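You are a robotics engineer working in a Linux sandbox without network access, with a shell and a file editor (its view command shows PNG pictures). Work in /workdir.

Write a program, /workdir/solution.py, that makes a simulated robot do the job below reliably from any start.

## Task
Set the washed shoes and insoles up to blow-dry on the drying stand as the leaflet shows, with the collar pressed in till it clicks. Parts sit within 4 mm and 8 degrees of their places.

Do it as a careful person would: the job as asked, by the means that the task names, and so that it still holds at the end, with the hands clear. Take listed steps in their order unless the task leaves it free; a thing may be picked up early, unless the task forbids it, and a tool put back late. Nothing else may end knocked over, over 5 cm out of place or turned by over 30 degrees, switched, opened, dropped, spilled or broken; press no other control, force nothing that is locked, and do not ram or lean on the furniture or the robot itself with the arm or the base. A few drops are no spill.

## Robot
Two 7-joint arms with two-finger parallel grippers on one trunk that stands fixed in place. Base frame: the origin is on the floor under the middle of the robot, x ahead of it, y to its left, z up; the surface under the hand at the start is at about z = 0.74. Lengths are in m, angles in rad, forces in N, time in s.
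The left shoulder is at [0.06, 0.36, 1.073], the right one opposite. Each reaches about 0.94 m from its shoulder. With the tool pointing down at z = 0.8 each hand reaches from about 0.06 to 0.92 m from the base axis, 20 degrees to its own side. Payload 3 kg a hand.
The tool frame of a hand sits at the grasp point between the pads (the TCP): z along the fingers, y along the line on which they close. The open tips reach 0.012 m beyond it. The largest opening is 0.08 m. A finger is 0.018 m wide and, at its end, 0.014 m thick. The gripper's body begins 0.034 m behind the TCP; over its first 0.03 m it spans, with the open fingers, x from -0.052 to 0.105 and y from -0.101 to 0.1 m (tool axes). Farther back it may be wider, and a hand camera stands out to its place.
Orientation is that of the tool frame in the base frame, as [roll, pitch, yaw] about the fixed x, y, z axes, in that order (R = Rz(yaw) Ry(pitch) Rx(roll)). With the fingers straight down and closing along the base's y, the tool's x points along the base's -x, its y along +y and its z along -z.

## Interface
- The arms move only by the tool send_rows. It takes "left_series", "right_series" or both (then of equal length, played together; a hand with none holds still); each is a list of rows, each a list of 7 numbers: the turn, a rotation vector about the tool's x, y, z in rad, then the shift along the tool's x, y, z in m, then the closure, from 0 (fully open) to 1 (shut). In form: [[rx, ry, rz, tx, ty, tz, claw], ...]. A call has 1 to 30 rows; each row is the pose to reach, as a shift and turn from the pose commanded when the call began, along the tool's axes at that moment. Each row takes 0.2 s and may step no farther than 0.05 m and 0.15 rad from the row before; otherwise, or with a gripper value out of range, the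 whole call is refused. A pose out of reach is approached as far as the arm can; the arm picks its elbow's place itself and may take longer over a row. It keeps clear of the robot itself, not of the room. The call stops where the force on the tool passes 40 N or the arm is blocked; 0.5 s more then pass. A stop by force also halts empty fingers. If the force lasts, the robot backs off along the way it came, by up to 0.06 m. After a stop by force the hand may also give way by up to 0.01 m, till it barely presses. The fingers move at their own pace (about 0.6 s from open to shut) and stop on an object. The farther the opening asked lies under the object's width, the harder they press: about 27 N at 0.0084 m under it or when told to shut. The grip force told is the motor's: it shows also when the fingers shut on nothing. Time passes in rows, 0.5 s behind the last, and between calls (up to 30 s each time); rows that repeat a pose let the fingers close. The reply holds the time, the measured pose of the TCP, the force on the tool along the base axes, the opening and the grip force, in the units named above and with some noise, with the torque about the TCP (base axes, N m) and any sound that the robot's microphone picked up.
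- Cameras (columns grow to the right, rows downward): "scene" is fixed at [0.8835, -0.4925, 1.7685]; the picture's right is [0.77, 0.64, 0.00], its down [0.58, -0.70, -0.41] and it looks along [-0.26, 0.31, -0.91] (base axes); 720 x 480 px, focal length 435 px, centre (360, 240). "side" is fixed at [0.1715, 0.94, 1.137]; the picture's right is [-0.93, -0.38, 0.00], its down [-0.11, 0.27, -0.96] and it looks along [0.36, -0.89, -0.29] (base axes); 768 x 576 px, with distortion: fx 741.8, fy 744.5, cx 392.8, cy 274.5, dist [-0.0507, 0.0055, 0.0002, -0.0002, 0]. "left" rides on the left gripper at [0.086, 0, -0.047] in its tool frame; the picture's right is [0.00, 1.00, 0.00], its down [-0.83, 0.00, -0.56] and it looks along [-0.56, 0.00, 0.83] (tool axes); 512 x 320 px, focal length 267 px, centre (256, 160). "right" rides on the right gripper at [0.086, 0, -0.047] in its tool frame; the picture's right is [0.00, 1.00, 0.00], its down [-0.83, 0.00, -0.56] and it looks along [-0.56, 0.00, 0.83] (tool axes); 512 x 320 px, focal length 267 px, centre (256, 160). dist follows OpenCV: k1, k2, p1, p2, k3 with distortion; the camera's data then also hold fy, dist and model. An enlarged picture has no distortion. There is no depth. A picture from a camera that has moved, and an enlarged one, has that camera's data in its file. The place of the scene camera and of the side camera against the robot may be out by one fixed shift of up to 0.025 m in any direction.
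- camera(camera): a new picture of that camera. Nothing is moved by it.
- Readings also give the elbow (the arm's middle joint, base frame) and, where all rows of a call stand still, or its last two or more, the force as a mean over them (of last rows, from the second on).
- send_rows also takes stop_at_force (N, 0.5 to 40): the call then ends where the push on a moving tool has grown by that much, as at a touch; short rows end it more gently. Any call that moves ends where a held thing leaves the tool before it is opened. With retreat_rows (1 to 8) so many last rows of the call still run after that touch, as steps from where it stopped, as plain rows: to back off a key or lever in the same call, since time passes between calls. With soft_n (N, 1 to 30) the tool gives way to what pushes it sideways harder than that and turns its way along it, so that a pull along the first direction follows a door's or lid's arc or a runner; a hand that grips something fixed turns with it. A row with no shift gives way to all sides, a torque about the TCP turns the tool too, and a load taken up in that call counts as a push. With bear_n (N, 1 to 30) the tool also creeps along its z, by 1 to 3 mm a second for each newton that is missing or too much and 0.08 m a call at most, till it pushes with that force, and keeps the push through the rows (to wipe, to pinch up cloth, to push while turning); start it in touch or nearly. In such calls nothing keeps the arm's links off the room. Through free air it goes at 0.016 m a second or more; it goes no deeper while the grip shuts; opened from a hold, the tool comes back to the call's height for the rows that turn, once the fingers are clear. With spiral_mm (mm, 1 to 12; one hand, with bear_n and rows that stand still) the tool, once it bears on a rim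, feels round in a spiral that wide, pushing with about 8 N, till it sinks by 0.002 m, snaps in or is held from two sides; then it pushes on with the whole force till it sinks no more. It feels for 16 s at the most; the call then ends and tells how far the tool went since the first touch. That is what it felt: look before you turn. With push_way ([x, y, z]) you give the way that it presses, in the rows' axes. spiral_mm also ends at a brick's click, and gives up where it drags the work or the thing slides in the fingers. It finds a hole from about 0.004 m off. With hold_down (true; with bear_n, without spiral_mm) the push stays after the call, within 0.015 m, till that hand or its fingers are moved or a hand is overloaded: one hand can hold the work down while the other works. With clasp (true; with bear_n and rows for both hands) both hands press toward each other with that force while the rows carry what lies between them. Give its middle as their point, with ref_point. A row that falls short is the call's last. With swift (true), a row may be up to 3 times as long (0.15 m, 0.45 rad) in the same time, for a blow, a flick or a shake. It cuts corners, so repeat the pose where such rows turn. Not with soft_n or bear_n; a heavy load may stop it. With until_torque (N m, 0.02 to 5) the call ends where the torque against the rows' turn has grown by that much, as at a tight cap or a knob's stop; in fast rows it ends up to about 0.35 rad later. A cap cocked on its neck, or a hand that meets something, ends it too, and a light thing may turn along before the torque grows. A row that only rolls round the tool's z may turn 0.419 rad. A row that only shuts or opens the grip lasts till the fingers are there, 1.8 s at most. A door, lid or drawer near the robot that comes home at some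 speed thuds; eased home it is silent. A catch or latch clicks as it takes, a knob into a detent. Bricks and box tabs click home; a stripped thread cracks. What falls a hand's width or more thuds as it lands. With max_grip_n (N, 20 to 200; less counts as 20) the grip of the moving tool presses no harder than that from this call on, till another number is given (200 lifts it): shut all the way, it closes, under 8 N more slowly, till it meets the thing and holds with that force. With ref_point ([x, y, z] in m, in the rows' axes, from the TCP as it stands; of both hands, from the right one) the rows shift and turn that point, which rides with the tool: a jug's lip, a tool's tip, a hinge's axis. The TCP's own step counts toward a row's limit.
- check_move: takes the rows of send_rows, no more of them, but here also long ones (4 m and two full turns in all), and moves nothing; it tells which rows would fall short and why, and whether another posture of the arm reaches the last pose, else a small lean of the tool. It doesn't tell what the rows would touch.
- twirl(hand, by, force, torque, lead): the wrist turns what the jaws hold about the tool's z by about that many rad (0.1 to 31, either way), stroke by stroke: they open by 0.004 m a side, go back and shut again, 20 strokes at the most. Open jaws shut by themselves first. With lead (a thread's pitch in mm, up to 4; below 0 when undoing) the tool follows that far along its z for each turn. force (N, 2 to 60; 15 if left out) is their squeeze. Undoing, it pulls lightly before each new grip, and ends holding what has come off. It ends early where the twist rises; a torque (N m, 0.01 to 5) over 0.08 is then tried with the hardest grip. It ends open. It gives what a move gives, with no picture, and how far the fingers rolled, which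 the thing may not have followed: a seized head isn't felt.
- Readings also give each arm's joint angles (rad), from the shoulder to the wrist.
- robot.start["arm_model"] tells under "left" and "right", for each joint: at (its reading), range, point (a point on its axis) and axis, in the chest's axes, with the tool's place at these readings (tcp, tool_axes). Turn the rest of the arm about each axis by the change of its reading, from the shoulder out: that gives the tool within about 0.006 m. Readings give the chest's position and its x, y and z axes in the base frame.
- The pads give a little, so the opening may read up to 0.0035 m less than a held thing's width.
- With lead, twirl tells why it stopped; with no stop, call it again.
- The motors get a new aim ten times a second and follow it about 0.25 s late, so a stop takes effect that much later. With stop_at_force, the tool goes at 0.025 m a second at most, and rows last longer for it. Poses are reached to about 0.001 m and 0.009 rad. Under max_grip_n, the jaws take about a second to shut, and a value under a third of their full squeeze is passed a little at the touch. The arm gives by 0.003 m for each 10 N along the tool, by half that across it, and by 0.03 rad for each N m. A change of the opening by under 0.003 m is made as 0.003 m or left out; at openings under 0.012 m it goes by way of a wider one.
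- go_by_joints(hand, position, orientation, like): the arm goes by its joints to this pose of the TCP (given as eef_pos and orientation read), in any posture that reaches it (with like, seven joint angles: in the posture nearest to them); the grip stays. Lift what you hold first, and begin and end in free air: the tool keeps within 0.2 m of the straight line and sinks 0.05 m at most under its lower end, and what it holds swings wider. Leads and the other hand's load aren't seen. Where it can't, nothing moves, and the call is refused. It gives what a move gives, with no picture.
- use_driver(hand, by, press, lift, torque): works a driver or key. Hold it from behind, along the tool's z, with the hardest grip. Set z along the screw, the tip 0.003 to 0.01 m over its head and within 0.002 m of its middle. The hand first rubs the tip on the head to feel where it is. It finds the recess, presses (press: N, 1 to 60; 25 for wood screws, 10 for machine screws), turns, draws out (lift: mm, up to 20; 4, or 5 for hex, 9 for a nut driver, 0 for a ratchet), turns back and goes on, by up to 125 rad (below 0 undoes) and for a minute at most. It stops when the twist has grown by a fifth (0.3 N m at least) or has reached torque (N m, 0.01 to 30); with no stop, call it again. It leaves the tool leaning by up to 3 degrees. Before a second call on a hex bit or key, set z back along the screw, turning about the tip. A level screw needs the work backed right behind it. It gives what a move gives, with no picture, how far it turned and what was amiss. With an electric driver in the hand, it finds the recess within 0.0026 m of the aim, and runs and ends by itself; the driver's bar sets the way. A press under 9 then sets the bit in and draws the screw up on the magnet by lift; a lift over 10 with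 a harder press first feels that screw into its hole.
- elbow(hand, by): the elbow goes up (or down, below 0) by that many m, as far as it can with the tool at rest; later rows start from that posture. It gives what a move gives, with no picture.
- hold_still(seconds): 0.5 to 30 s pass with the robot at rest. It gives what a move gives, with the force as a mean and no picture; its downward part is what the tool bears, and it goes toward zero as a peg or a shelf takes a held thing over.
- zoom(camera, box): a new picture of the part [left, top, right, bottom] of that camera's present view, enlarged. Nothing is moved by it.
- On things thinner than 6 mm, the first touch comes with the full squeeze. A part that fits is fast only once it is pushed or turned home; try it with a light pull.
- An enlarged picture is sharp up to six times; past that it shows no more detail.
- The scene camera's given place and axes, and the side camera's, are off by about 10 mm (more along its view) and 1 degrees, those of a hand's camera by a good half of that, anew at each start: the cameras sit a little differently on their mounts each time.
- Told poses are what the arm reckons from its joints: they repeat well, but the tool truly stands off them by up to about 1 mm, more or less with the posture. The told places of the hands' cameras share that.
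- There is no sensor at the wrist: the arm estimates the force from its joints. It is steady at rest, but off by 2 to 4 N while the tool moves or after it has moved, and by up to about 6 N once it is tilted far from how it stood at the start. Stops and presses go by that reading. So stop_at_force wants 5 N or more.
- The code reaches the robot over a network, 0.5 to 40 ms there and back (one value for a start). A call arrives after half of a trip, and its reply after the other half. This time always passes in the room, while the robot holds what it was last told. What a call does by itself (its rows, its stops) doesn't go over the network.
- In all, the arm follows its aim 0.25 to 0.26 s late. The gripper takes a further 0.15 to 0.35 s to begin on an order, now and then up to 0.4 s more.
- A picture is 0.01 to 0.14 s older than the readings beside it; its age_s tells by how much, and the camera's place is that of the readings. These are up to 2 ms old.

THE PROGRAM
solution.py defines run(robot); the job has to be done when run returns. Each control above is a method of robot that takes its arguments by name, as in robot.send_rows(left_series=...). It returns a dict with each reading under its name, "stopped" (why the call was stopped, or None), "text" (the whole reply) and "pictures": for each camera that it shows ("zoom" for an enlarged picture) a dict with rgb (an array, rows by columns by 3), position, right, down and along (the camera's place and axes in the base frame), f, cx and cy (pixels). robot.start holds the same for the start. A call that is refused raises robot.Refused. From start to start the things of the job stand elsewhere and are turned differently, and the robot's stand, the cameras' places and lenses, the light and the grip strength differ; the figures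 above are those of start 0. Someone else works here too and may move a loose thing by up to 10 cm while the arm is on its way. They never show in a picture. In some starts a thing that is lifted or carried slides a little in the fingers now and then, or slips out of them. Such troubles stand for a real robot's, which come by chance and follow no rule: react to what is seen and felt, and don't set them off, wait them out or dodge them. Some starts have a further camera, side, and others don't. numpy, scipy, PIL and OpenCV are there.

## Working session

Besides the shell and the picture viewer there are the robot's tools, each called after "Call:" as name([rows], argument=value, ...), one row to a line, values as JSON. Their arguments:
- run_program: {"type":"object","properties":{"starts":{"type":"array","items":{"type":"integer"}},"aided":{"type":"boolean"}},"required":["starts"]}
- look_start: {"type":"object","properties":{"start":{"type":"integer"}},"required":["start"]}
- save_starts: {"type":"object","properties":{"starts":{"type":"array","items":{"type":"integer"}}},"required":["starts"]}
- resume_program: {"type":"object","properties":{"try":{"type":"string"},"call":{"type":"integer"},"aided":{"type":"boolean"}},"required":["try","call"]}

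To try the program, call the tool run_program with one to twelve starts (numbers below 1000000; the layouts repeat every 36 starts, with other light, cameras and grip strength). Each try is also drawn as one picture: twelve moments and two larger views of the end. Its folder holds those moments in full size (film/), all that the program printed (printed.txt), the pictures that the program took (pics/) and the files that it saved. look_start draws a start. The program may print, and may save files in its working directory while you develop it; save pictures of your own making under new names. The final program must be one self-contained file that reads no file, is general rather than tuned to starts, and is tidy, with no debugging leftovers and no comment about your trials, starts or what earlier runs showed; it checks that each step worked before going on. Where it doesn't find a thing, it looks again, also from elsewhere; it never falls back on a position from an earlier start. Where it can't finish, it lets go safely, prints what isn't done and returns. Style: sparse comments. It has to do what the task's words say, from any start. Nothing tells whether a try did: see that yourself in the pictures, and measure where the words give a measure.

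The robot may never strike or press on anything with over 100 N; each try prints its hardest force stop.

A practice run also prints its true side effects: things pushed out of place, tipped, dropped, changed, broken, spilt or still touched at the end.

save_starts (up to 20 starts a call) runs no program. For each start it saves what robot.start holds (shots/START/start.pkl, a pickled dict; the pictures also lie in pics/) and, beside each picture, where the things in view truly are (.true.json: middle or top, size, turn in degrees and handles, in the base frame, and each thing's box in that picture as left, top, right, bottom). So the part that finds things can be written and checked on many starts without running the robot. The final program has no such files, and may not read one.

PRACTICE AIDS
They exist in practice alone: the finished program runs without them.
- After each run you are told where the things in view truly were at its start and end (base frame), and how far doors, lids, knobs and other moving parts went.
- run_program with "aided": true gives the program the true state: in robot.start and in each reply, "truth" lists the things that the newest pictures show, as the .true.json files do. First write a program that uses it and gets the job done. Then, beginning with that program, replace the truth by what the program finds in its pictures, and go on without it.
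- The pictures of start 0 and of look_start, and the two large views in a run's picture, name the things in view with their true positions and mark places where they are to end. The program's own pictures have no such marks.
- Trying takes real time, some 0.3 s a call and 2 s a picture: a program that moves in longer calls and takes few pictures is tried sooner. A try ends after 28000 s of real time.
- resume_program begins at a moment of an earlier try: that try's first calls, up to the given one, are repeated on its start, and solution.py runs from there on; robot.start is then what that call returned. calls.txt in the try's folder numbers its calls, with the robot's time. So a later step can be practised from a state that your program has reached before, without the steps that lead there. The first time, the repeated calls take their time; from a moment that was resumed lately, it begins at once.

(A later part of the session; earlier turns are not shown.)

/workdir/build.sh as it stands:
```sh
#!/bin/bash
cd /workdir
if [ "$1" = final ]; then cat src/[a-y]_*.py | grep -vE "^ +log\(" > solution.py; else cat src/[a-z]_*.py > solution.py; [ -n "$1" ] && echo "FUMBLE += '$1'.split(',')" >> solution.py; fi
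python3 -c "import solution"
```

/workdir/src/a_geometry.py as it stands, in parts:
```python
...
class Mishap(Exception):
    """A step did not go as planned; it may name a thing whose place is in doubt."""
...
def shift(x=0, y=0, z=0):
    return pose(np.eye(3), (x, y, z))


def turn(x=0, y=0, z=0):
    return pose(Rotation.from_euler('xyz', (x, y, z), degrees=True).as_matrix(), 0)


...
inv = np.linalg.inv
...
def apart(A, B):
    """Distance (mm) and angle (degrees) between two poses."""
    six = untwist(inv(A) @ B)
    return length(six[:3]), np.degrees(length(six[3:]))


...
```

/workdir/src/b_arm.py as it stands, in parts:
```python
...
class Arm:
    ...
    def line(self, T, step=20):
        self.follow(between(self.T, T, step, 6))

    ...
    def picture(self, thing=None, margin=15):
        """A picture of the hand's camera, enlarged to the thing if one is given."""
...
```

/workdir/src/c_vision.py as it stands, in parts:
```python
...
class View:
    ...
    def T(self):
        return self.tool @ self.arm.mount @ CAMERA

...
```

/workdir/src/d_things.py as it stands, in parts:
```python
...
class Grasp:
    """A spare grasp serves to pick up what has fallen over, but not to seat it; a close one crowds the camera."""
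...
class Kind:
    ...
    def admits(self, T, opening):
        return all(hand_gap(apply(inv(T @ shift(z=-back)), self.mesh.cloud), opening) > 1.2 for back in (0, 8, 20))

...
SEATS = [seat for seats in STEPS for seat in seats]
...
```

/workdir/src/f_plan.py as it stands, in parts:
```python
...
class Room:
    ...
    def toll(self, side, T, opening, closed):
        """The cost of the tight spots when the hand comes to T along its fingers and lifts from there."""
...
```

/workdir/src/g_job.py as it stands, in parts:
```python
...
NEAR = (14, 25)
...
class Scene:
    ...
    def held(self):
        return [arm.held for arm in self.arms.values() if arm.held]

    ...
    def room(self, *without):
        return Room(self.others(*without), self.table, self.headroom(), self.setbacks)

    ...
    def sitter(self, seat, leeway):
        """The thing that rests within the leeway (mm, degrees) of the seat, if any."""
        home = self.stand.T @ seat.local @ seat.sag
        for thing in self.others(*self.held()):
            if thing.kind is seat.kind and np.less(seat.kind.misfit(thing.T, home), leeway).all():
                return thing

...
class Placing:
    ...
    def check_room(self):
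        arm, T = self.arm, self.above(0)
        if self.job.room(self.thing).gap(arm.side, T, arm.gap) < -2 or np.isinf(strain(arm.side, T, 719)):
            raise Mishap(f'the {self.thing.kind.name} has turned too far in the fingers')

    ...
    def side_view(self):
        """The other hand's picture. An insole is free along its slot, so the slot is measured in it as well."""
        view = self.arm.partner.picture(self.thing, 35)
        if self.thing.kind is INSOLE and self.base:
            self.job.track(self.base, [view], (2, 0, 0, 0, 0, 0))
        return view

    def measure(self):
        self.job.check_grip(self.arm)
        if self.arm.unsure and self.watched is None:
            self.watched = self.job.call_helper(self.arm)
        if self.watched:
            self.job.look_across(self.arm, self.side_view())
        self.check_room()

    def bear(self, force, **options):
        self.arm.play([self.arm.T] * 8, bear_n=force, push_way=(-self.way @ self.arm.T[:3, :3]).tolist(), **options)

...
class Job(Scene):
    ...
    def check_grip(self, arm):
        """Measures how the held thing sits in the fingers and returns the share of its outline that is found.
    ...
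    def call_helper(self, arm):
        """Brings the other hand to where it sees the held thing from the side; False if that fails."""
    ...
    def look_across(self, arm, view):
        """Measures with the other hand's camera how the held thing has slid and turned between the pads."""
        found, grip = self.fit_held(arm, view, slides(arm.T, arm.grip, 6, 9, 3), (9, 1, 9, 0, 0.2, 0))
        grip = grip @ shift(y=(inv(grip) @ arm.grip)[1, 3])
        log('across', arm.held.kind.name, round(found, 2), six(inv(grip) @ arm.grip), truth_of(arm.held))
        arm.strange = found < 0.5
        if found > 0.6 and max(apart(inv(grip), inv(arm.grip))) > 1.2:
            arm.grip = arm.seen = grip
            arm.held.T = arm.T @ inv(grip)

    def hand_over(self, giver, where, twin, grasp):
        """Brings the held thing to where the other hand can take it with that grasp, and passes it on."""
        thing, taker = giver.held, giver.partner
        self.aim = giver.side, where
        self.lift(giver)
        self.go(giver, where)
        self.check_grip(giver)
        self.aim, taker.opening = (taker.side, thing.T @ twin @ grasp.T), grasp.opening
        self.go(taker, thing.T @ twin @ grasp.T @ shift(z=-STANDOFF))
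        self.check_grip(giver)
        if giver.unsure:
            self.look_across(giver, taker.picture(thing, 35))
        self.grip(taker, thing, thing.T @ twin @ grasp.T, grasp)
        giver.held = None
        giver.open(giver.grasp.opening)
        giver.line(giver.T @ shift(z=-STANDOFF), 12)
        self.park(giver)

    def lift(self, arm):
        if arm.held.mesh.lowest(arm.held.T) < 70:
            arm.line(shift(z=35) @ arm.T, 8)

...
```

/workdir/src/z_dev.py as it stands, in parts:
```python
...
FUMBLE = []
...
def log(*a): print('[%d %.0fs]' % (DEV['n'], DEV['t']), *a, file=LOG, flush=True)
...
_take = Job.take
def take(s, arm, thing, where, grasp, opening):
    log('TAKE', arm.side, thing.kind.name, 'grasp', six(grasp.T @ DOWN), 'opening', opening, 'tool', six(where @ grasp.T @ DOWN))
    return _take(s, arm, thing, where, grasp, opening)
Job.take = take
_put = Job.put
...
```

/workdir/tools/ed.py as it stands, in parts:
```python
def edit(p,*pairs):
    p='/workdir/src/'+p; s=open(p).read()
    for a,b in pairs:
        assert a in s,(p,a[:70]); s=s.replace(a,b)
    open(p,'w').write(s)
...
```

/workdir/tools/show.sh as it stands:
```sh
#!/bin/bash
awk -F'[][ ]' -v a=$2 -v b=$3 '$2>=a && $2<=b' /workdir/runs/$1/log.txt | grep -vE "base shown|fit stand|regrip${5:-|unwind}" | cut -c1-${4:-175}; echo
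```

```bash
cd /workdir && cat > tmp/e1.py <<'EOF'
from tools.ed import *
edit('src/g_job.py',
("""    def measure(self):
        self.job.check_grip(self.arm)
        if self.arm.unsure and self.watched is None:
            self.watched = self.job.call_helper(self.arm)
        if self.watched:
            self.job.look_across(self.arm, self.side_view())
        self.check_room()
""",
"""    def measure(self):
        \"\"\"Measures the grip; what neither camera makes out between the fingers is taken no farther.\"\"\"
        arm, found = self.arm, self.job.check_grip(self.arm)
        if arm.unsure and self.watched is None:
            self.watched = self.job.call_helper(arm)
        arm.strange = (self.job.look_across(arm, self.side_view()) if self.watched else found) < 0.55
        if arm.strange and found < 0.66:
            raise Mishap(f'the {self.thing.kind.name} cannot be made out between the fingers')
        self.check_room()
"""),
("""        \"\"\"Measures with the other hand's camera how the held thing has slid and turned between the pads.\"\"\"
""", """        \"\"\"Measures with the other hand's camera how the held thing has slid; returns the share that is found.\"\"\"
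"""),
("""        arm.strange = found < 0.5
        if found > 0.6 and max(apart(inv(grip), inv(arm.grip))) > 1.2:
            arm.grip = arm.seen = grip
            arm.held.T = arm.T @ inv(grip)
""", """        if found > 0.6 and max(apart(inv(grip), inv(arm.grip))) > 1.2:
            arm.grip = arm.seen = grip
            arm.held.T = arm.T @ inv(grip)
        return found
"""),
("""            self.look_across(giver, taker.picture(thing, 35))
""", """            giver.strange = self.look_across(giver, taker.picture(thing, 35)) < 0.55
"""))
EOF
./py tmp/e1.py 2>&1 | tail -3; ./build.sh; grep -n "strange" src/*.py; for f in runs/07[0-9]_start*/log.txt; do awk '/ grip insole /{print int($6*10)/10}' $f; done | sort | uniq -c | tr '\n' ' '
```

```text
    p='/workdir/src/'+p; s=open(p).read()
                           ~~~~^^^
FileNotFoundError: [Errno 2] No such file or directory: '/workdir/src/src/g_job.py'
src/b_arm.py:111:    unsure tells that the other hand should look at it too, and strange that this hand did not recognise it.
src/b_arm.py:118:        self.unsure = self.strange = False
src/g_job.py:626:        arm.unsure, arm.strange = thing.kind is INSOLE, False
src/g_job.py:691:        arm.strange = found < 0.5
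src/g_job.py:842:        strange = self.failures > 1 and any(arm.held and arm.strange for arm in self.arms.values())
src/g_job.py:843:        if strange or not carries or self.failures % 5 == 4:
      1 0       3 0.6       4 0.8      31 0.9      49 1 
```

```bash
cd /workdir && sed -i "s#'src/g_job.py'#'g_job.py'#" tmp/e1.py && ./py tmp/e1.py 2>&1 | tail -3; ./build.sh; grep -n "strange" src/*.py
```

```text
src/b_arm.py:111:    unsure tells that the other hand should look at it too, and strange that this hand did not recognise it.
src/b_arm.py:118:        self.unsure = self.strange = False
src/g_job.py:356:        arm.strange = (self.job.look_across(arm, self.side_view()) if self.watched else found) < 0.55
src/g_job.py:357:        if arm.strange and found < 0.66:
src/g_job.py:628:        arm.unsure, arm.strange = thing.kind is INSOLE, False
src/g_job.py:709:            giver.strange = self.look_across(giver, taker.picture(thing, 35)) < 0.55
src/g_job.py:844:        strange = self.failures > 1 and any(arm.held and arm.strange for arm in self.arms.values())
src/g_job.py:845:        if strange or not carries or self.failures % 5 == 4:
```

Call:
run_program(starts=[255])

```text
start 255: the program ran to its end; ended at 686 s after 556 calls; force stops 0; side effects: none; picture: runs/080_start255/film.png
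truly, at the start (base frame, m): drying stand middle [0.628, 0.055, 0.761], turned -89.0 degrees; washed green shoe middle [0.454, 0.346, 0.774], turned -42.0 degrees; washed insole middle [0.716, 0.365, 0.782], turned -90.0 degrees; pipe joiner middle [0.576, -0.216, 0.771], turned -150.0 degrees; air spout middle [0.387, -0.192, 0.768], turned 3.0 degrees; washed green shoe middle [0.624, 0.352, 0.774], turned -85.0 degrees; washed insole middle [0.756, 0.365, 0.782], turned -90.0 degrees; pipe joiner middle [0.499, -0.254, 0.771], turned 63.0 degrees; air spout middle [0.664, -0.268, 0.768], turned 93.0 degrees; scent cartridge middle [0.364, -0.265, 0.751], turned -36.0 degrees; travel hair dryer middle [0.762, -0.275, 0.817], turned -116.0 degrees; dryer collar middle [0.427, 0.084, 0.76], turned 47.0 degrees; wooden dryer holder middle [0.782, -0.235, 0.758], turned -116.0 degrees; wooden insole holder middle [0.738, 0.365, 0.76], turned -90.0 degrees; leaflet middle [0.93, 0.081, 0.873], turned -90.0 degrees
truly, at the end (base frame, m): drying stand middle [0.628, 0.055, 0.761], turned -89.0 degrees; washed green shoe middle [0.669, 0.116, 0.786], turned -89.0 degrees; washed insole middle [0.523, 0.11, 0.784], turned -89.0 degrees; pipe joiner middle [0.586, -0.014, 0.789], turned -129.0 degrees; air spout middle [0.672, 0.028, 0.822], turned -87.0 degrees; washed green shoe middle [0.583, 0.114, 0.786], turned -89.0 degrees; washed insole middle [0.731, 0.12, 0.784], turned -89.0 degrees; pipe joiner middle [0.674, -0.011, 0.789], turned 80.0 degrees; air spout middle [0.585, 0.026, 0.822], turned -89.0 degrees; scent cartridge middle [0.631, -0.076, 0.769], turned -89.0 degrees; travel hair dryer middle [0.632, -0.122, 0.855], turned -89.0 degrees; dryer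 collar middle [0.631, -0.077, 0.794], turned 80.0 degrees
All parts are in place.
real 290 robot 686 calls 556 q3 0.67
```

```bash
cd /workdir && sed -n 118,163p src/z_dev.py; cat build.sh; grep -c "MISHAP" runs/080_start255/log.txt
```

```text
        s.go(arm, R @ arm.grip); arm.held = None; arm.open(80); arm.line(arm.T @ shift(z=-60))
        raise Slip('FUMBLED ' + th.kind.name, th)
    if th.kind.name + '+' in FUMBLE and stop.seat in SEATS:
        FUMBLE.remove(th.kind.name + '+'); a = np.random.default_rng(int(1e3 * abs(th.T[0, 3]))).uniform(0, 6.28)
        where = shift(2.8 * np.cos(a), 2.8 * np.sin(a)) @ where; log('SKEW', (inv(stop.base.T) @ where)[:2, 3] - stop.seat.local[:2, 3])
    _put(s, arm, stop, where, opening)
Job.put = put
_release = Placing.release
def release(s, opening):
    _release(s, opening)
    if s.seat:
        H = s.frame @ s.seat.local @ s.seat.sag
        log('placed', six(inv(H) @ s.thing.T), np.round(s.thing.kind.misfit(s.thing.T, H), 1), truth_of(s.thing))
Placing.release = release
_finish = Job.finish
def finish(s):
    _finish(s)
    for seat in SEATS if s.all(STAND) else ():
        t = s.sitter(seat, (30, 40)); log('END', seat.kind.name, t and np.round(seat.kind.misfit(t.T, s.stand.T @ seat.local @ seat.sag), 1))
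Job.finish = finish
_run = run
def run(robot):
    t0 = time.time()
    try: _run(Spy(robot))
    except Exception: log(traceback.format_exc()); print(traceback.format_exc()[-120:])
    if 'truth' in robot.start:
        T = {}
        for t in robot.camera(camera='scene')['truth'] + DEV.get('now', []): T.setdefault((t['name'], tuple(t['centre'])), t)
        T = list(T.values()); st = [t for t in T if NAMES[t['name']] is STAND]; out = []
        if st:
            c0 = np.array(st[0]['centre']) * 1000 - TABLE - (0, 0, 21); yaw = st[0]['yaw']
            for mine in DEV['job'].all(STAND):
                c0 = c0 + np.clip(mine.T[:3, 3] - c0, -0.3, 0.3); yaw += np.clip((heading_of(mine.T) - yaw + 180) % 360 - 180, -0.5, 0.5)
            B = shift(*c0) @ turn(z=yaw)
            for seat in SEATS:
                H = B @ seat.local; want = apply(H, seat.kind.mesh.centre)
                c = [(length(np.array(t['centre']) * 1000 - TABLE - want), k) for k, t in enumerate(T) if NAMES[t['name']] is seat.kind]
                if c:
                    d, k = min(c); t = T[k]; n = 180 if seat.kind is CARTRIDGE else 360
                    dy = 0 if seat.kind.round else (t['yaw'] - st[0]['yaw'] + n / 2) % n - n / 2
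                    out.append('%s %.1f/%d/%d' % (seat.kind.name[:3], d, dy, t['tilt']))
                    log('TRUE', seat.kind.name, ((np.array(t['centre']) * 1000 - TABLE - want) @ B[:3, :3]).round(1), dy, t['tilt'])
                else: out.append(seat.kind.name[:3] + ' ?')
        print(' '.join(out)); log('TRUE', ' '.join(out))
    pickle.dump(DEV['views'], open('views.pkl', 'wb'))
    print('real %.0f robot %.0f calls %d q3 %.2f' % (time.time() - t0, DEV['t'], DEV['n'], DEV['drift']))
#!/bin/bash
cd /workdir
if [ "$1" = final ]; then cat src/[a-y]_*.py | grep -vE "^ +log\(" > solution.py; else cat src/[a-z]_*.py > solution.py; [ -n "$1" ] && echo "FUMBLE += '$1'.split(',')" >> solution.py; fi
python3 -c "import solution"
0
```

```bash
cd /workdir && cat > tmp/e1.py <<'EOF'
from tools.ed import *
edit('z_dev.py',
("""    return _take(s, arm, thing, where, grasp, opening)
""",
"""    if thing.kind.name + '~' in FUMBLE and not any(s.sitter(seat, NEAR) is thing for seat in SEATS):
        for a in np.random.default_rng(int(1e3 * abs(thing.T[0, 3]))).permutation([45, -45]).tolist() + [35, -35]:
            g = Grasp(grasp.T @ turn(y=a), grasp.width, 9, 0)
            if thing.kind.admits(g.T, opening) and s.room(thing).toll(arm.side, where @ g.T, opening, grasp.width) < 20:
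                done = _take(s, arm, thing, where, g, opening)
                if done:
                    FUMBLE.remove(thing.kind.name + '~'); log('TWISTED', a)
                    s.lift(arm); arm.line(shift(z=40) @ arm.T)
                    arm.grasp = grasp; arm.grip = arm.seen = grasp.T @ turn(y=-np.sign(a) * (57 - abs(a))); thing.T = arm.T @ inv(arm.grip)
                return done
    return _take(s, arm, thing, where, grasp, opening)
"""))
EOF
./py tmp/e1.py 2>&1 | tail -3; ./build.sh 'spout~,joiner~,collar~,cartridge~'; cp -r src bak/src18
```

```text
(no output)
```

Call:
run_program(starts=[255,250,244,236], aided=true)

```text
start 255: the program ran to its end; ended at 1104 s after 806 calls; force stops 0; side effects: none; picture: runs/081_start255/film.png
truly, at the start (base frame, m): drying stand middle [0.628, 0.055, 0.761], turned -89.0 degrees; washed green shoe middle [0.454, 0.346, 0.774], turned -42.0 degrees; washed insole middle [0.716, 0.365, 0.782], turned -90.0 degrees; pipe joiner middle [0.576, -0.216, 0.771], turned -150.0 degrees; air spout middle [0.387, -0.192, 0.768], turned 3.0 degrees; washed green shoe middle [0.624, 0.352, 0.774], turned -85.0 degrees; washed insole middle [0.756, 0.365, 0.782], turned -90.0 degrees; pipe joiner middle [0.499, -0.254, 0.771], turned 63.0 degrees; air spout middle [0.664, -0.268, 0.768], turned 93.0 degrees; scent cartridge middle [0.364, -0.265, 0.751], turned -36.0 degrees; travel hair dryer middle [0.762, -0.275, 0.817], turned -116.0 degrees; dryer collar middle [0.427, 0.084, 0.76], turned 47.0 degrees; wooden dryer holder middle [0.782, -0.235, 0.758], turned -116.0 degrees; wooden insole holder middle [0.738, 0.365, 0.76], turned -90.0 degrees; leaflet middle [0.93, 0.081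, 0.873], turned -90.0 degrees
truly, at the end (base frame, m): drying stand middle [0.628, 0.055, 0.761], turned -89.0 degrees; washed green shoe middle [0.67, 0.116, 0.786], turned -88.0 degrees; washed insole middle [0.523, 0.111, 0.784], turned -89.0 degrees; pipe joiner middle [0.586, -0.013, 0.789], turned -122.0 degrees; air spout middle [0.674, 0.028, 0.822], turned -90.0 degrees; washed green shoe middle [0.583, 0.114, 0.786], turned -89.0 degrees; washed insole middle [0.731, 0.12, 0.784], turned -89.0 degrees; pipe joiner middle [0.674, -0.011, 0.789], turned -32.0 degrees; air spout middle [0.586, 0.026, 0.822], turned -90.0 degrees; scent cartridge middle [0.632, -0.076, 0.769], turned -88.0 degrees; travel hair dryer middle [0.632, -0.122, 0.855], turned -88.0 degrees; dryer collar middle [0.631, -0.077, 0.794], turned 91.0 degrees
All parts are in place.
sho 0.9/0/0 sho 1.1/1/0 ins 2.4/0/5 ins 3.0/0/5 joi 1.3/0/3 joi 1.1/0/3 spo 3.8/-1/4 spo 3.8/-1/4 car 1.3/1/0 col 0.5/0/0 dry 2.5/1/2
real 504 robot 1104 calls 805 q3 0.52

start 250: the program ran to its end; ended at 1277 s after 1005 calls; force stops 0; side effects: none; picture: runs/081_start250/film.png
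truly, at the start (base frame, m): drying stand middle [0.721, 0.106, 0.761], turned -93.0 degrees; washed green shoe middle [0.474, 0.34, 0.774], turned 50.0 degrees; washed insole middle [0.899, 0.422, 0.782], turned -87.0 degrees; pipe joiner middle [0.458, -0.098, 0.771], turned 98.0 degrees; air spout middle [0.648, -0.162, 0.768], turned -112.0 degrees; washed green shoe middle [0.749, 0.428, 0.774], turned -61.0 degrees; washed insole middle [0.939, 0.424, 0.782], turned -87.0 degrees; pipe joiner middle [0.557, -0.064, 0.771], turned -135.0 degrees; air spout middle [0.741, -0.169, 0.768], turned -117.0 degrees; scent cartridge middle [0.436, -0.23, 0.751], turned 1.0 degrees; travel hair dryer middle [0.845, -0.235, 0.817], turned -95.0 degrees; dryer collar middle [0.72, -0.279, 0.76], turned 90.0 degrees
truly, at the end (base frame, m): drying stand middle [0.721, 0.106, 0.761], turned -93.0 degrees; washed green shoe middle [0.681, 0.168, 0.786], turned -92.0 degrees; washed insole middle [0.824, 0.162, 0.784], turned -93.0 degrees; pipe joiner middle [0.762, 0.037, 0.789], turned 76.0 degrees; air spout middle [0.764, 0.076, 0.822], turned -93.0 degrees; washed green shoe middle [0.767, 0.163, 0.786], turned -93.0 degrees; washed insole middle [0.621, 0.171, 0.784], turned -93.0 degrees; pipe joiner middle [0.674, 0.041, 0.789], turned -127.0 degrees; air spout middle [0.676, 0.081, 0.822], turned -93.0 degrees; scent cartridge middle [0.715, -0.026, 0.769], turned 87.0 degrees; travel hair dryer middle [0.712, -0.07, 0.855], turned -93.0 degrees; dryer collar middle [0.715, -0.026, 0.794], turned -179.0 degrees
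All parts are in place.
sho 1.0/1/0 sho 1.3/0/0 ins 1.2/0/3 ins 2.5/0/3 joi 0.6/0/3 joi 0.7/0/3 spo 4.0/0/4 spo 3.3/0/4 car 0.5/0/0 col 0.5/0/0 dry 2.4/0/2
real 587 robot 1277 calls 1004 q3 1.97

start 244: the program ran to its end; ended at 1919 s after 1331 calls; force stops 0; side effects: none; picture: runs/081_start244/film.png
truly, at the start (base frame, m): drying stand middle [0.701, 0.172, 0.761], turned 179.0 degrees; washed green shoe middle [0.548, 0.407, 0.774], turned 6.0 degrees; washed insole middle [0.822, 0.413, 0.782], turned -92.0 degrees; pipe joiner middle [0.549, -0.154, 0.771], turned -29.0 degrees; air spout middle [0.702, -0.045, 0.768], turned -112.0 degrees; washed green shoe middle [0.74, 0.451, 0.774], turned -92.0 degrees; washed insole middle [0.862, 0.412, 0.782], turned -92.0 degrees; pipe joiner middle [0.798, -0.038, 0.771], turned 132.0 degrees; air spout middle [0.458, -0.027, 0.768], turned -88.0 degrees; scent cartridge middle [0.629, -0.195, 0.751], turned -48.0 degrees; travel hair dryer middle [0.848, -0.181, 0.817], turned -78.0 degrees; dryer collar middle [0.678, -0.319, 0.76], turned -166.0 degrees; wooden dryer holder middle [0.839, -0.137, 0.758], turned -78.0 degrees
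truly, at the end (base frame, m): drying stand middle [0.701, 0.172, 0.761], turned 179.0 degrees; washed green shoe middle [0.761, 0.216, 0.786], turned 179.0 degrees; washed insole middle [0.763, 0.274, 0.784], turned 179.0 degrees; pipe joiner middle [0.634, 0.217, 0.789], turned -24.0 degrees; air spout middle [0.673, 0.129, 0.822], turned 180.0 degrees; washed green shoe middle [0.76, 0.128, 0.786], turned 179.0 degrees; washed insole middle [0.761, 0.067, 0.784], turned 179.0 degrees; pipe joiner middle [0.633, 0.129, 0.789], turned -148.0 degrees; air spout middle [0.673, 0.216, 0.822], turned 178.0 degrees; scent cartridge middle [0.57, 0.175, 0.769], turned -1.0 degrees; travel hair dryer middle [0.848, -0.181, 0.817], turned -78.0 degrees; dryer collar middle [0.951, -0.131, 0.768], turned -97.0 degrees
Cannot go on: there is no way to bring the collar to its place
Not in place: collar, dryer
sho 0.9/0/0 sho 0.8/0/0 ins 0.8/0/3 ins 2.3/0/5 joi 0.3/0/2 joi 0.4/0/3 spo 3.0/-1/4 spo 3.8/1/4 car 1.1/0/0 col 489.4/0/90 dry 480.9/103/2
real 955 robot 1918 calls 1330 q3 0.70

start 236: the program ran to its end; ended at 1532 s after 1067 calls; force stops 0; side effects: none; picture: runs/081_start236/film.png
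truly, at the start (base frame, m): drying stand middle [0.66, 0.072, 0.761], turned -87.0 degrees; washed green shoe middle [0.426, 0.479, 0.774], turned 4.0 degrees; washed insole middle [0.786, 0.38, 0.782], turned -100.0 degrees; pipe joiner middle [0.447, 0.014, 0.771], turned -19.0 degrees; air spout middle [0.531, -0.283, 0.768], turned -101.0 degrees; washed green shoe middle [0.612, 0.411, 0.774], turned -85.0 degrees; washed insole middle [0.826, 0.373, 0.782], turned -100.0 degrees; pipe joiner middle [0.413, -0.102, 0.771], turned -149.0 degrees; air spout middle [0.593, -0.185, 0.768], turned -100.0 degrees; scent cartridge middle [0.48, -0.108, 0.751], turned -2.0 degrees; travel hair dryer middle [0.722, -0.22, 0.817], turned -91.0 degrees; dryer collar middle [0.637, -0.435, 0.76], turned -70.0 degrees; wooden dryer holder middle [0.723, -0.175, 0.758], turned -91.0 degrees; leaflet middle [0.91, -0.037, 0.873], turned -89.0 degrees
truly, at the end (base frame, m): drying stand middle [0.66, 0.072, 0.761], turned -87.0 degrees; washed green shoe middle [0.614, 0.13, 0.786], turned -87.0 degrees; washed insole middle [0.554, 0.127, 0.784], turned -87.0 degrees; pipe joiner middle [0.707, 0.008, 0.789], turned -53.0 degrees; air spout middle [0.617, 0.042, 0.822], turned -86.0 degrees; washed green shoe middle [0.701, 0.133, 0.786], turned -87.0 degrees; washed insole middle [0.761, 0.138, 0.784], turned -87.0 degrees; pipe joiner middle [0.62, 0.003, 0.789], turned -147.0 degrees; air spout middle [0.706, 0.047, 0.822], turned -88.0 degrees; scent cartridge middle [0.667, -0.06, 0.769], turned 93.0 degrees; travel hair dryer middle [0.669, -0.104, 0.855], turned -87.0 degrees; dryer collar middle [0.667, -0.059, 0.794], turned -53.0 degrees
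All parts are in place.
sho 1.3/0/0 sho 1.2/0/0 ins 0.9/0/3 ins 2.1/0/5 joi 1.0/0/2 joi 1.4/0/3 spo 3.6/1/4 spo 3.8/-1/4 car 0.5/0/0 col 0.5/0/0 dry 2.2/0/2
real 774 robot 1532 calls 1066 q3 2.29
```

```bash
cd /workdir && for s in 255 250 244 236; do echo == $s; grep "TWISTED\|MISHAP\|ASIDE\|DRAG\|across\| find " runs/081_start$s/log.txt | awk -F'[[ ]' '$2>100' | grep -v "across insole\|across dryer" | cut -c1-110 | head -48; done
```

```text
== 255
[106 150s] MISHAP the shoe is not where it was
[115 164s] find shoe 1.17 [660.8 399.9   0.    0.    0.  -79.5]
[123 183s] find shoe 1.14 [660.4 399.8   0.    0.    0.  -79.5]
[158 231s] across shoe 0.83 [ 0.8  0.  -1.   0.   0.3 -0. ] truth-est [0.4 0.6 0.9] tilt 1/0
[165 239s] across shoe 0.85 [ 0.2 -0.   0.3  0.  -0.  -0. ] truth-est [ 0.1  0.1 -0.5] tilt 0/0
[299 403s] TWISTED 45
[307 413s] across joiner 0.44 [ -0.9   0.   30.8   0.  -32.5  -0. ] truth-est [19.8  0.7 14.1] tilt 57/13
[307 413s] MISHAP the joiner cannot be made out between the fingers
[316 429s] across joiner 0.32 [-2.2  0.  18.4  0.  -5.9  0. ] truth-est [13.6  0.8 26.9] tilt 70/1
[316 429s] MISHAP the joiner cannot be made out between the fingers
[322 447s] MISHAP the joiner had to be set down
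[332 461s] find joiner 1.51 [ 388.2  -17.8   14.6  -88.7   73.3 -132.2]
[342 479s] find joiner 1.66 [ 388.4  -17.6   15.   -90.2   73.2 -133.7]
[476 661s] TWISTED 45
[494 683s] across spout 0.89 [  1.3   0.  -14.2   0.  -29.3  -0. ] truth-est [18.4 -0.4  5.2] tilt 57/29
[494 683s] MISHAP the spout has turned too far in the fingers
[513 714s] across spout 0.85 [ 0.8 -0.  -1.6  0.   0.1 -0. ] truth-est [ 0.1 -0.1  1.3] tilt 1/1
[519 722s] across spout 0.92 [-2.6 -0.   0.5  0.   2.5 -0. ] truth-est [-0.7 -0.   0.1] tilt 0/0
== 250
[155 199s] MISHAP the shoe slipped out of the fingers
[166 218s] find shoe 1.3 [488.9 321.3  -0.   -0.   -0.   35.7]
[174 232s] find shoe 1.2 [489.  322.4   1.1   0.9  -0.4  35.5]
[366 467s] TWISTED 45
[388 490s] across joiner 0.94 [  2.2  -0.   -5.    0.  -34.5   0. ] truth-est [15.2 -2.1  9.1] tilt 58/23
[388 490s] MISHAP the joiner has turned too far in the fingers
[418 523s] across joiner 0.92 [-2.3 -0.   0.5  0.  -0.   0. ] truth-est [ 1.7  0.2 -2.7] tilt 2/2
[425 528s] across joiner 0.92 [-2.3  0.  -0.1  0.   0.3  0. ] truth-est [ 1.8  0.1 -1.7] tilt 0/0
[651 805s] MISHAP the collar slipped out of the fingers
[674 827s] find collar 1.8 [ 669.1 -285.2    0.     0.    -0.    84.1]
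[690 844s] find collar 1.85 [ 668.9 -285.3   -0.     0.     0.   159.4]
[721 896s] TWISTED 35
[733 911s] across collar 0.56 [-10.4   0.   -4.2   0.  -37.2  -0. ] truth-est [ 9.8  0.9 -1. ] tilt 57/5
[740 921s] across collar 0.67 [  1.1   0.    6.2  -0.  -39.4   0. ] truth-est [10.1  0.2 -9.2] tilt 60/6
[741 927s] MISHAP the collar has turned too far in the fingers
[750 944s] across collar 0.99 [-0.7 -0.  -1.  -0.  -0.4 -0. ] truth-est [-0.3  0.3 -0.3] tilt 15/15
[754 947s] across collar 1.0 [ 0.2 -0.  -0.6  0.   0.3  0. ] truth-est [-0.4  0.5 -0.6] tilt 0/0
[834 1048s] across collar 1.0 [ 2.  -0.   0.2 -0.   1.  -0. ] truth-est [-1.8 -1.2  0.1] tilt 1/0
== 244
[289 362s] TWISTED -35
[316 393s] across joiner 0.94 [-2.6  0.   5.4  0.  10.4 -0. ] truth-est [ 0.6 -0.9 -2.1] tilt 57/46
[316 393s] MISHAP the joiner has turned too far in the fingers
[350 433s] across joiner 0.87 [-0.7 -0.   0.5  0.   1.3 -0. ] truth-est [-0.  -1.1 -0.1] tilt 2/0
[357 441s] across joiner 0.87 [ 1.6 -0.   0.5  0.   0.3 -0. ] truth-est [ 0.1 -0.6  0.1] tilt 1/0
[457 574s] TWISTED 45
[483 604s] across spout 0.32 [ 14.4   0.   -9.   -0.  -34.1   0. ] truth-est [22.7  1.2 10.8] tilt 57/23
[484 609s] MISHAP the spout cannot be made out between the fingers
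[515 640s] across spout 0.38 [  7.9   0.   -9.5  -0.  -25.7   0. ] truth-est [16.   2.1 11.6] tilt 34/16
[515 640s] MISHAP the spout cannot be made out between the fingers
[520 659s] MISHAP the spout had to be set down
[546 693s] find spout 1.32 [ 518.9  -48.     0.     0.     0.  -175.5]
[555 712s] find spout 1.27 [ 519.1  -48.2    0.    -0.     0.  -176.1]
[679 871s] across cartridge 0.69 [ 0.5  0.  -0.7 -0.   0.1 -0. ] truth-est [-2.7  0.1 -0.2] tilt 0/0
[702 903s] TWISTED 45
[707 911s] MISHAP the collar slipped out of the fingers
[721 927s] find collar 1.54 [586.8 -54.9  27.9  89.9   8.4 180. ]
[729 940s] find collar 1.76 [586.7 -54.9  27.7  89.8   7.7 180. ]
[781 1037s] MISHAP the collar slipped out of the fingers
[793 1058s] find collar 0.41 [ 743.3  107.3   60.3   -9.3  -10.  -111.4]
[793 1058s] find collar 0.61 [699.2 131.5  -0.   -0.   -0.   30. ]
[842 1124s] find collar 0.8 [ 964.2 -146.1   18.   -54.2   -7.4   27.5]
[842 1124s] find collar 0.78 [ 962.9 -137.7    0.     0.     0.  -165.1]
[862 1157s] find collar 1.48 [ 931.  -128.1   27.9   89.3    0.9   82.8]
[878 1178s] find collar 1.64 [ 931.  -127.8   27.9   89.5    0.3   82.9]
[899 1206s] ASIDE collar [ 951. -130.   28.] inf 0
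[899 1206s] MISHAP there is no way to bring the collar to its place
[908 1224s] find collar 1.57 [ 932.2 -127.6   27.9   89.8    6.5   82.7]
[914 1231s] find collar 1.73 [ 932.8 -128.    27.6   89.8    4.1   82.9]
[948 1277s] ASIDE collar [ 953. -130.   28.] inf 0
[948 1277s] MISHAP there is no way to bring the collar to its place
[955 1288s] find collar 1.54 [ 932.  -127.7   28.3   90.3    4.9   83.1]
[961 1297s] find collar 1.71 [ 932.2 -128.    27.8   90.     5.2   83.2]
[971 1313s] ASIDE collar [ 952. -130.   28.] inf 0
[971 1313s] MISHAP there is no way to bring the collar to its place
[978 1328s] find collar 1.57 [ 931.9 -127.8   27.9   89.9    6.7   83. ]
[984 1335s] find collar 1.7 [ 932.3 -127.9   28.    89.9    1.3   83.2]
[993 1349s] ASIDE collar [ 952. -130.   28.] inf 0
[993 1349s] MISHAP there is no way to bring the collar to its place
[1002 1367s] find collar 1.57 [ 931.7 -127.2   28.1   89.9   -0.5   82.9]
[1008 1374s] find collar 1.72 [ 932.4 -127.7   27.9   90.     1.3   83.3]
[1018 1391s] ASIDE collar [ 952. -130.   28.] inf 0
[1018 1391s] MISHAP there is no way to bring the collar to its place
[1025 1407s] find collar 1.58 [ 931.9 -127.4   28.    89.9   -4.3   83. ]
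[1031 1414s] find collar 1.73 [ 933.1 -128.2   27.5   90.    -9.6   83.3]
[1041 1429s] ASIDE collar [ 953. -131.   27.] inf 0
[1041 1429s] MISHAP there is no way to bring the collar to its place
[1048 1445s] find collar 1.59 [ 931.7 -127.4   28.1   90.1   -4.6   83. ]
== 236
[294 425s] TWISTED 45
[307 442s] across joiner 0.9 [  2.    0.   -1.7   0.  -32.3   0. ] truth-est [11.9 -0.1  4.7] tilt 57/23
[307 442s] MISHAP the joiner has turned too far in the fingers
[325 468s] across joiner 0.94 [-1.2  0.  -0.3 -0.   0.5 -0. ] truth-est [ 0.3  0.1 -0.7] tilt 3/3
[332 472s] across joiner 0.94 [-0.6  0.   0.4  0.   0.4  0. ] truth-est [ 1.2  0.2 -0.5] tilt 0/0
[454 632s] TWISTED 35
[533 719s] across spout 0.6 [-12.6   0.   -1.2   0.   -7.9   0. ] truth-est [-20.8   4.6   9.2] tilt 22/15
[534 726s] MISHAP the spout slipped out of the fingers
[549 749s] find spout 1.29 [ 708.4  149.1    0.    -0.    -0.  -146.4]
[562 777s] find spout 1.34 [ 704.3   81.    35.2    5.7   -3.7 -159.6]
[610 849s] across shoe 0.77 [-0.8 -0.  -1.1  0.   0.6 -0. ] truth-est [ 0.9 -0.7  0.7] tilt 0/0
[656 916s] across spout 0.86 [ 0.3 -0.   1.8  0.   1.2 -0. ] truth-est [-1.  -0.5 -2. ] tilt 1/1
[661 927s] MISHAP the left arm did not get there: out of reach
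[743 1046s] MISHAP the spout slipped out of the fingers
[753 1061s] find spout 1.39 [534.3 -66.1  26.4 -93.1  -1.5 -78.8]
[762 1082s] find spout 1.65 [534.6 -66.2  26.  -91.9  -1.9 -78.3]
[887 1261s] TWISTED 35
[899 1278s] across collar 0.59 [ -0.3   0.   28.1  -0.  -27.7   0. ] truth-est [ 8.5 -0.7  0.3] tilt 57/6
[906 1287s] across collar 0.56 [-11.1   0.   10.   -0.  -36.5  -0. ] truth-est [ 5.3 -2.  -8.2] tilt 61/33
[907 1294s] MISHAP the collar has turned too far in the fingers
[916 1316s] across collar 0.97 [ 1.4 -0.  -3.   0.  -5.5 -0. ] truth-est [ 2.  -0.6  2. ] tilt 28/21
[922 1321s] across collar 1.0 [ 0.4  0.   0.  -0.   0.3 -0. ] truth-est [-0.4  0.4 -0.1] tilt 3/3
[923 1322s] MISHAP the collar has turned too far in the fingers
[933 1340s] across collar 1.0 [0.1 0.  0.9 0.  0.1 0. ] truth-est [-0.1 -0.4 -0.5] tilt 0/0
[936 1342s] across collar 0.99 [ 0.  -0.   1.   0.   0.3  0. ] truth-est [ 0.   0.2 -0.2] tilt 0/0
```

```bash
cd /workdir && tools/show.sh 081_start244 729 793 230 | grep -v " fit \(shoe\|ins\|joi\|spo\|car\|dry\)"; echo; tools/show.sh 081_start236 454 535 200 | grep -v " fit \(shoe\|ins\|joi\|car\|dry\)"; echo; tools/show.sh 081_start236 640 745 230 | grep -v " fit \(shoe\|ins\|joi\|car\|dry\)"
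```

```text
[729 940s] find collar 1.76 [586.7 -54.9  27.7  89.8   7.7 180. ]
[742 964s] plan collar 48.2 1 Handover
[742 964s] TAKE right collar grasp [  4.    0.   17.1 180.   30.  180. ] opening 74 tool [ 587.3  -37.9   31.7  -14.5   59.4 -102.5]
[748 994s]  fit collar 1 q 0.93 [ 586.5  -54.6   27.7   89.8    7.7 -180. ] moved 0.4 0.1
[750 994s]  fit collar 1 q 0.95 [586.5 -54.6  27.7  89.8   7.7 180. ] moved 0.1 0.1
[756 1003s]   open right 0 -> gap 55.2 F [-2.  -0.8  1.5] q [0.26 0.76 0.09 1.92 1.51 0.94 0.7 ]
[757 1003s]  grip collar q 1.00 delta [-0.2 -0.  -0.6  0.1 -0.8 -0. ]
[770 1023s]   open left 0 -> gap 54.6 F [-2.3  0.9  2.1] q [ 0.1   0.3   0.29  2.31  1.65  1.1  -0.22]
[772 1025s]   open right 74 -> gap 74.1 F [-0.7 -0.5  0.5] q [0.17 0.38 0.21 2.24 1.61 1.26 1.06]
[780 1034s] plan collar 13.0 1 InHand
[780 1034s] PUT [568.2 174.5  34.   -0.   -0.   -0.9] tool [567.7 174.7  62.3  -0.    0.4  -1. ] F [-0.1  0.2  0.1]
[781 1037s]   rows {} F [-1.   0.1  1.8] gap 0.0 STOP stopped in row 6 (left hand): the held thing left the tool; the commanded pose is now the measured one ['heard: thud']
[781 1037s] MISHAP the collar slipped out of the fingers
[793 1058s] find collar 0.41 [ 743.3  107.3   60.3   -9.3  -10.  -111.4]
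[793 1058s] find collar 0.61 [699.2 131.5  -0.   -0.   -0.   30. ]


[454 632s]  grip spout q 0.98 delta [ 0.2 -0.2 -0.5 -0.4  0.6 -0.3]
[454 632s] TWISTED 35
[456 635s] PUT [705.3  44.6  56.   -0.   -0.  -87. ] tool [706.2  27.6 103.    0.  -22.   93. ] F [ 0.4  0.9 -0.5]
[460 640s] TRUTH off air spout 23.3 [706.  50. 165.] -87.0 57
[461 640s] ADOPT
[466 646s] TRUTH off air spout 17.6 [705.  46. 138.] -87.0 34
[473 655s]   rows {'stop_at_force': 7} F [-0.4  2.2  0.7] gap 0.0208 STOP stopped in row 5 (right hand): FORCE []
[473 655s] touch: left 16.0
[474 655s] TRUTH off air spout 17.4 [705.  50. 118.] -87.0 35
[474 655s] ADOPT
[475 658s]   rows {'bear_n': 9, 'soft_n': 5} F [0.4 6.4 7.6] gap 0.0208 STOP  []
[475 658s] bear: left 9.8 off [-6.8 -1.4 -0.5 -0.6 -4.8  0.3]
[476 660s]   rows {'bear_n': 9, 'soft_n': 5} F [-0.7  5.2  1.2] gap 0.0208 STOP  []
[476 660s] bear: left 4.3 off [-7.4 -0.9 -0.6 -0.9 -4.9  0.3]
[477 662s]   rows {'bear_n': 10} F [0.2 5.9 8.8] gap 0.0208 STOP  []
[477 662s] put: left 2.7
[478 664s]   open right 32.8 -> gap 33.0 F [0.3 0.4 1. ] q [ 0.48  0.93  0.09  1.22 -0.07  1.   -1.06]
[480 666s] TRUTH off air spout 19.6 [705.  63.  93.] -86.0 19
[481 666s]  fit spout 1 q 0.48 [707.5  45.7  53.4   0.   -4.  -89.7] moved 2.2 2.8
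[481 666s]  fit spout 1 q 0.54 [710.   45.8  53.4   0.7  -3.9 -94.9] moved 1.0 1.0
[481 666s]  fit spout 1 q 0.59 [710.1  42.3  53.4   0.7  -3.9 -94.4] moved 2.2 1.4
[481 666s] placed [ 3.   4.5 -0.2  0.2  0.  -7.5] [5.3 7.5] truth-est [-17.4  -6.2  12.4] tilt 19/4
[481 666s] plan spout 12.0 1 Stop
[481 666s] TAKE right spout grasp [  17.    0.   47.    0.    0. -180.] opening 40 tool [708.5  28.7 101.5  -0.7   3.9  85.6]
[483 668s]  fit spout 1 q 0.44 [709.2  43.2  53.4   0.7  -3.9 -93.4] moved 1.3 1.0
[483 668s]  fit spout 1 q 0.54 [703.5  42.8  53.4   0.   -4.  -84.5] moved 0.6 0.1
[483 668s] plan spout 12.1 1 Stop
[483 668s] TAKE right spout grasp [  17.    0.   47.    0.    0. -180.] opening 40 tool [704.7  29.3 101.4  -0.    4.   95.4]
[485 669s]  fit spout 1 q 0.53 [706.8  43.2  53.4   0.   -4.  -89.9] moved 3.4 5.3
[485 669s] plan spout 12.0 1 Stop
[485 669s] TAKE right spout grasp [  17.    0.   47.    0.    0. -180.] opening 40 tool [707.8  29.7 101.5  -0.7   3.9  85.1]
[487 671s]  fit spout 1 q 0.41 [709.4  43.6  53.4   0.7  -3.9 -94.5] moved 0.3 0.4
[487 671s]  fit spout 1 q 0.48 [703.1  43.3  53.4   0.   -4.  -84.7] moved 0.2 0.1
[487 671s]  fit spout 1 q 0.53 [708.4  43.4  53.4   0.   -4.  -86.2] moved 0.6 1.5
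[487 671s] plan spout 12.1 1 Stop
[487 671s] TAKE right spout grasp [  17.    0.   47.    0.    0. -180.] opening 40 tool [709.3  29.8 101.4  -0.    4.   93.8]
[489 672s]  fit spout 1 q 0.53 [707.6  44.5  53.4   0.   -4.  -84.7] moved 1.3 1.5
[491 673s]  fit spout 1 q 0.50 [707.3  45.2  53.4   0.   -4.  -84.1] moved 0.4 0.2
[497 682s]   open right 0 -> gap 20.8 F [-0.2 -0.4  0.4] q [ 0.51  0.97  0.08  1.16 -0.15  1.04 -1.04]
[498 682s]  grip spout q 0.56 delta [-1.1  0.4  2.4  0.1 -2.  -0. ]
[498 682s] PUT [705.5  44.5  56.    0.   -0.  -86.9] tool [706.9  26.6 104.4   0.1   2.   93.1] F [-0.2 -0.4  0.4]
[503 684s] ADOPT
[508 690s] touch: left -2.0
[509 693s]   rows {'bear_n': 10} F [0.8 4.4 5. ] gap 0.0208 STOP  []
[509 693s] put: left -14.6
[510 695s]   open right 32.8 -> gap 33.0 F [0.4 0.  0. ] q [ 0.43  0.89  0.13  1.37 -0.07  0.78 -1.05]
[512 697s] TRUTH off air spout 28.1 [704.  72.  69.] -82.0 19
[513 697s]  fit spout 1 q 0.51 [704.4  45.5  53.4   0.   -4.  -84.6] moved 1.0 2.2
[513 697s]  fit spout 1 q 0.61 [699.9  44.9  53.4  -0.7  -3.9 -77.5] moved 1.2 0.7
[513 697s] placed [-0.2 -5.2  0.1 -0.   0.   9.6] [5.2 9.6] truth-est [-24.2   9.5 -11.1] tilt 19/4
[513 697s] plan spout 12.1 1 Stop
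[513 697s] TAKE right spout grasp [  17.    0.   47.    0.    0. -180.] opening 40 tool [703.7  31.9 101.5   0.7   3.9 102.8]
[515 699s]  fit spout 1 q 0.60 [701.6  47.   53.4  -0.7  -3.9 -80.4] moved 2.4 3.2
[517 700s]  fit spout 1 q 0.64 [701.5  47.6  53.4  -0.7  -3.9 -80.5] moved 0.3 0.0
[523 708s]   open right 0 -> gap 16.8 F [0.3 0.7 1. ] q [ 0.49  0.96  0.12  1.17 -0.18  1.06 -1.09]
[524 708s]  grip spout q 0.44 delta [-3.8 -0.6  3.3  0.5 -5.9 -0.1]
[524 708s] PUT [705.4  44.7  56.    0.   -0.  -86.8] tool [705.9  24.2 106.6   0.5   5.9  93.2] F [0.3 0.7 1. ]
[529 711s] ADOPT
[533 719s] across spout 0.6 [-12.6   0.   -1.2   0.   -7.9   0. ] truth-est [-20.8   4.6   9.2] tilt 22/15
[534 726s]   rows {'stop_at_force': 12} F [ 0.4 -0.4 -0.5] gap 0.0 STOP stopped in row 8 (right hand): the held thing left the tool; the commanded pose is now the measured one []
[534 726s] MISHAP the spout slipped out of the fingers


[640 893s] TRUTH off air spout 8.4 [ 468. -221.   57.] -120.0 6
[645 898s] TRUTH off air spout 8.5 [ 468. -221.   34.] -119.0 6
[650 903s]   rows {'stop_at_force': 7} F [-0.3  0.2  0.8] gap 0.0271 STOP stopped in row 2 (right hand): FORCE []
[650 903s] touch: left 3.3
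[651 903s] ADOPT
[656 916s] across spout 0.86 [ 0.3 -0.   1.8  0.   1.2 -0. ] truth-est [-1.  -0.5 -2. ] tilt 1/1
[656 916s] put: left 0.2
[657 919s]   open right 39.1 -> gap 39.3 F [-1.1 -0.4 -0.8] q [ 0.33  0.34 -0.07  2.62 -0.19  0.26 -0.59]
[660 922s]  fit spout 2 q 0.81 [ 467.4 -222.6    0.    -0.     0.  -117.4] moved 3.4 2.6
[660 922s] plan spout 12.0 1 Stop
[661 927s]   SHORT ['left hand out of reach, approached as far as the arm can: row 9 (row 9: joint 5, 6 at its end (1 is at the shoulder); short by 0.011 m and 0.017 rad)']
[661 927s] MISHAP the left arm did not get there: out of reach
[662 929s]   rise [397.3 104.6 336.8] [-1.61  0.35  2.11  2.27 -2.88 -0.57  2.02]
[663 931s]   rise [395.7 106.1 375. ] [-1.78  0.41  2.29  2.27 -2.88 -0.57  2.02]
[678 954s]  fit spout 3 q 0.85 [ 592.9 -183.9    0.    -0.    -0.   -99.9] moved 0.6 0.1
[678 954s]  fit spout 3 q 0.81 [ 467.3 -222.3    0.    -0.     0.  -117. ] moved 0.3 0.3
[690 974s] plan spout 14.9 1 Stop
[690 974s] TAKE right spout grasp [ 17.   0.  47.  -0. -15. 180.] opening 40 tool [ 590.  -200.7   47.     0.   -15.    80.2]
[693 981s]  fit spout 1 q 0.87 [ 592.8 -184.2    0.    -0.     0.   -99.6] moved 0.3 0.2
[695 982s]  fit spout 1 q 0.86 [ 593.  -184.2    0.    -0.    -0.   -99.6] moved 0.1 0.0
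[701 991s]   open right 0 -> gap 20.8 F [-0.3 -0.3 -0.5] q [ 0.23  0.51  0.06  2.22  0.61  0.36 -1.68]
[702 991s]  grip spout q 0.79 delta [ 0.2 -0.3 -0.4  0.1 -0.5 -0. ]
[702 991s] PUT [705.5  44.8  56.    0.   -0.  -87. ] tool [706.4  27.7 103.5  -0.  -15.   93. ] F [-0.3 -0.3 -0.5]
[719 1010s] touch: left -0.4
[720 1012s]   rows {'bear_n': 10} F [-1.6 -1.4  9.6] gap 0.0208 STOP  []
[720 1012s] put: left -0.9
[721 1014s]   open right 32.8 -> gap 32.7 F [-0.4 -0.8 -1. ] q [ 0.46  0.87  0.05  1.39  0.27  0.79 -1.31]
[724 1017s]  fit spout 1 q 0.88 [705.8  45.7  53.4   0.   -4.  -87.4] moved 0.9 0.5
[724 1017s] placed [-0.9  0.2  0.1 -0.  -0.  -0.5] [0.9 0.5] truth-est [0.8 0.3 0.1] tilt 4/4
[724 1017s] plan spout 13.6 1 Stop
[730 1027s] TAKE left spout grasp [17.  0. 47. 10.  0.  0.] opening 40 tool [ 459.6 -237.4   47.    10.     0.  -117. ]
[735 1036s]  fit spout 1 q 0.94 [ 467.7 -221.9    0.    -0.     0.  -117.2] moved 0.5 0.2
[737 1037s]  fit spout 1 q 0.93 [ 467.7 -222.3    0.    -0.     0.  -117.2] moved 0.4 0.0
[740 1042s]   open left 0 -> gap 20.1 F [-0.7  0.7  0.6] q [ 0.78  0.87  0.24  1.57 -0.47  0.61 -0.76]
[741 1042s]  grip spout q 0.92 delta [ 0.1  0.1 -0.5 -0.  -0.8 -0.6]
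[741 1042s] PUT [617.8  39.5  56.    0.   -0.  -86.9] tool [618.8  22.5 102.7  10.   -0.  -86.9] F [-0.7  0.7  0.6]
[743 1046s]   rows {} F [ 0.8 -0.5 -0.5] gap 0.0 STOP stopped in row 10 (left hand): the held thing left the tool; the commanded pose is now the measured one []
[743 1046s] MISHAP the spout slipped out of the fingers
```

```bash
cd /workdir && grep "regrip" runs/081_start236/log.txt | awk -F'[[ ]' '$2>455 && $2<535'; for f in runs/07[0-9]_start*/log.txt; do awk '/ TAKE /{k=$5} / regrip /{m=($4>$5)?$4:$5; if(m<0.8) print FILENAME, k, $1, $4, $5}' $f; done | cut -c6-; for f in runs/07[0-9]_start*/log.txt; do awk '/  grip /{print $4, int($6*10)/10}' $f; done | sort | uniq -c | awk '{if($2!=p){printf "\n%s:",$2;p=$2} printf " %s:%s",$3,$1}'
```

```text
[461 640s] regrip 0.53 0.88 [ -4.7  -0.1   3.9   0.6 -22.2   0. ]
[467 646s] regrip 0.78 0.81 [ 0.3  0.1 -0.5 -0.6 -0.   0.5]
[474 655s] regrip 0.77 0.86 [-0.3 -0.2  0.6 -0.7 -4.   0.5]
[503 684s] regrip 0.49 0.72 [ 0.6 -0.2  1.5 -4.1  7.2 -0.7]
[529 711s] regrip 0.33 0.58 [-2.5 -1.1  9.7  0.1 17.1  3.3]
073_start228/log.txt spout [325 0.79 0.79
073_start232/log.txt spout [479 0.78 0.79
073_start232/log.txt spout [485 0.75 0.77
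078_start236/log.txt spout [403 0.79 0.79
078_start237/log.txt spout [398 0.78 0.79
078_start242/log.txt spout [370 0.76 0.77
078_start242/log.txt spout [376 0.66 0.75
078_start242/log.txt spout [381 0.59 0.73
078_start242/log.txt dryer [631 0.7 0.68
078_start242/log.txt dryer [637 0.7 0.69
078_start245/log.txt spout [318 0.76 0.78
078_start245/log.txt dryer [482 0.75 0.79
079_start255/log.txt spout [467 0.3 0.43
079_start255/log.txt spout [479 0.39 0.52
079_start255/log.txt spout [487 0.4 0.57
079_start255/log.txt spout [491 0.53 0.56
079_start255/log.txt shoe [887 0.75 0.77

cartridge: 0.8:3 0.9:31 1:5
collar: 0.7:6 0.8:16 0.9:13
dryer: 0.3:4 0.4:49 0.5:74 0.6:42 0.7:33 0.8:47 0.9:17
insole: 0:1 0.6:3 0.8:4 0.9:31 1:49
joiner: 0.7:7 0.8:16 0.9:48 1:1
shoe: 0.7:1 0.8:6 0.9:70 1:13
spout: 0.7:21 0.8:35 0.9:24 1:30
```

```bash
cd /workdir && python3 - <<'EOF'
import cv2,numpy as np
fs=['454','461','467','474','481','498']
ims=[cv2.resize(cv2.imread(f'runs/081_start236/fit_{f}_spout.jpg'),(512,320)) for f in fs]
cv2.imwrite('tmp/h1.png',np.vstack([np.hstack(ims[:3]),np.hstack(ims[3:])]))
EOF
```

```text
(no output)
```

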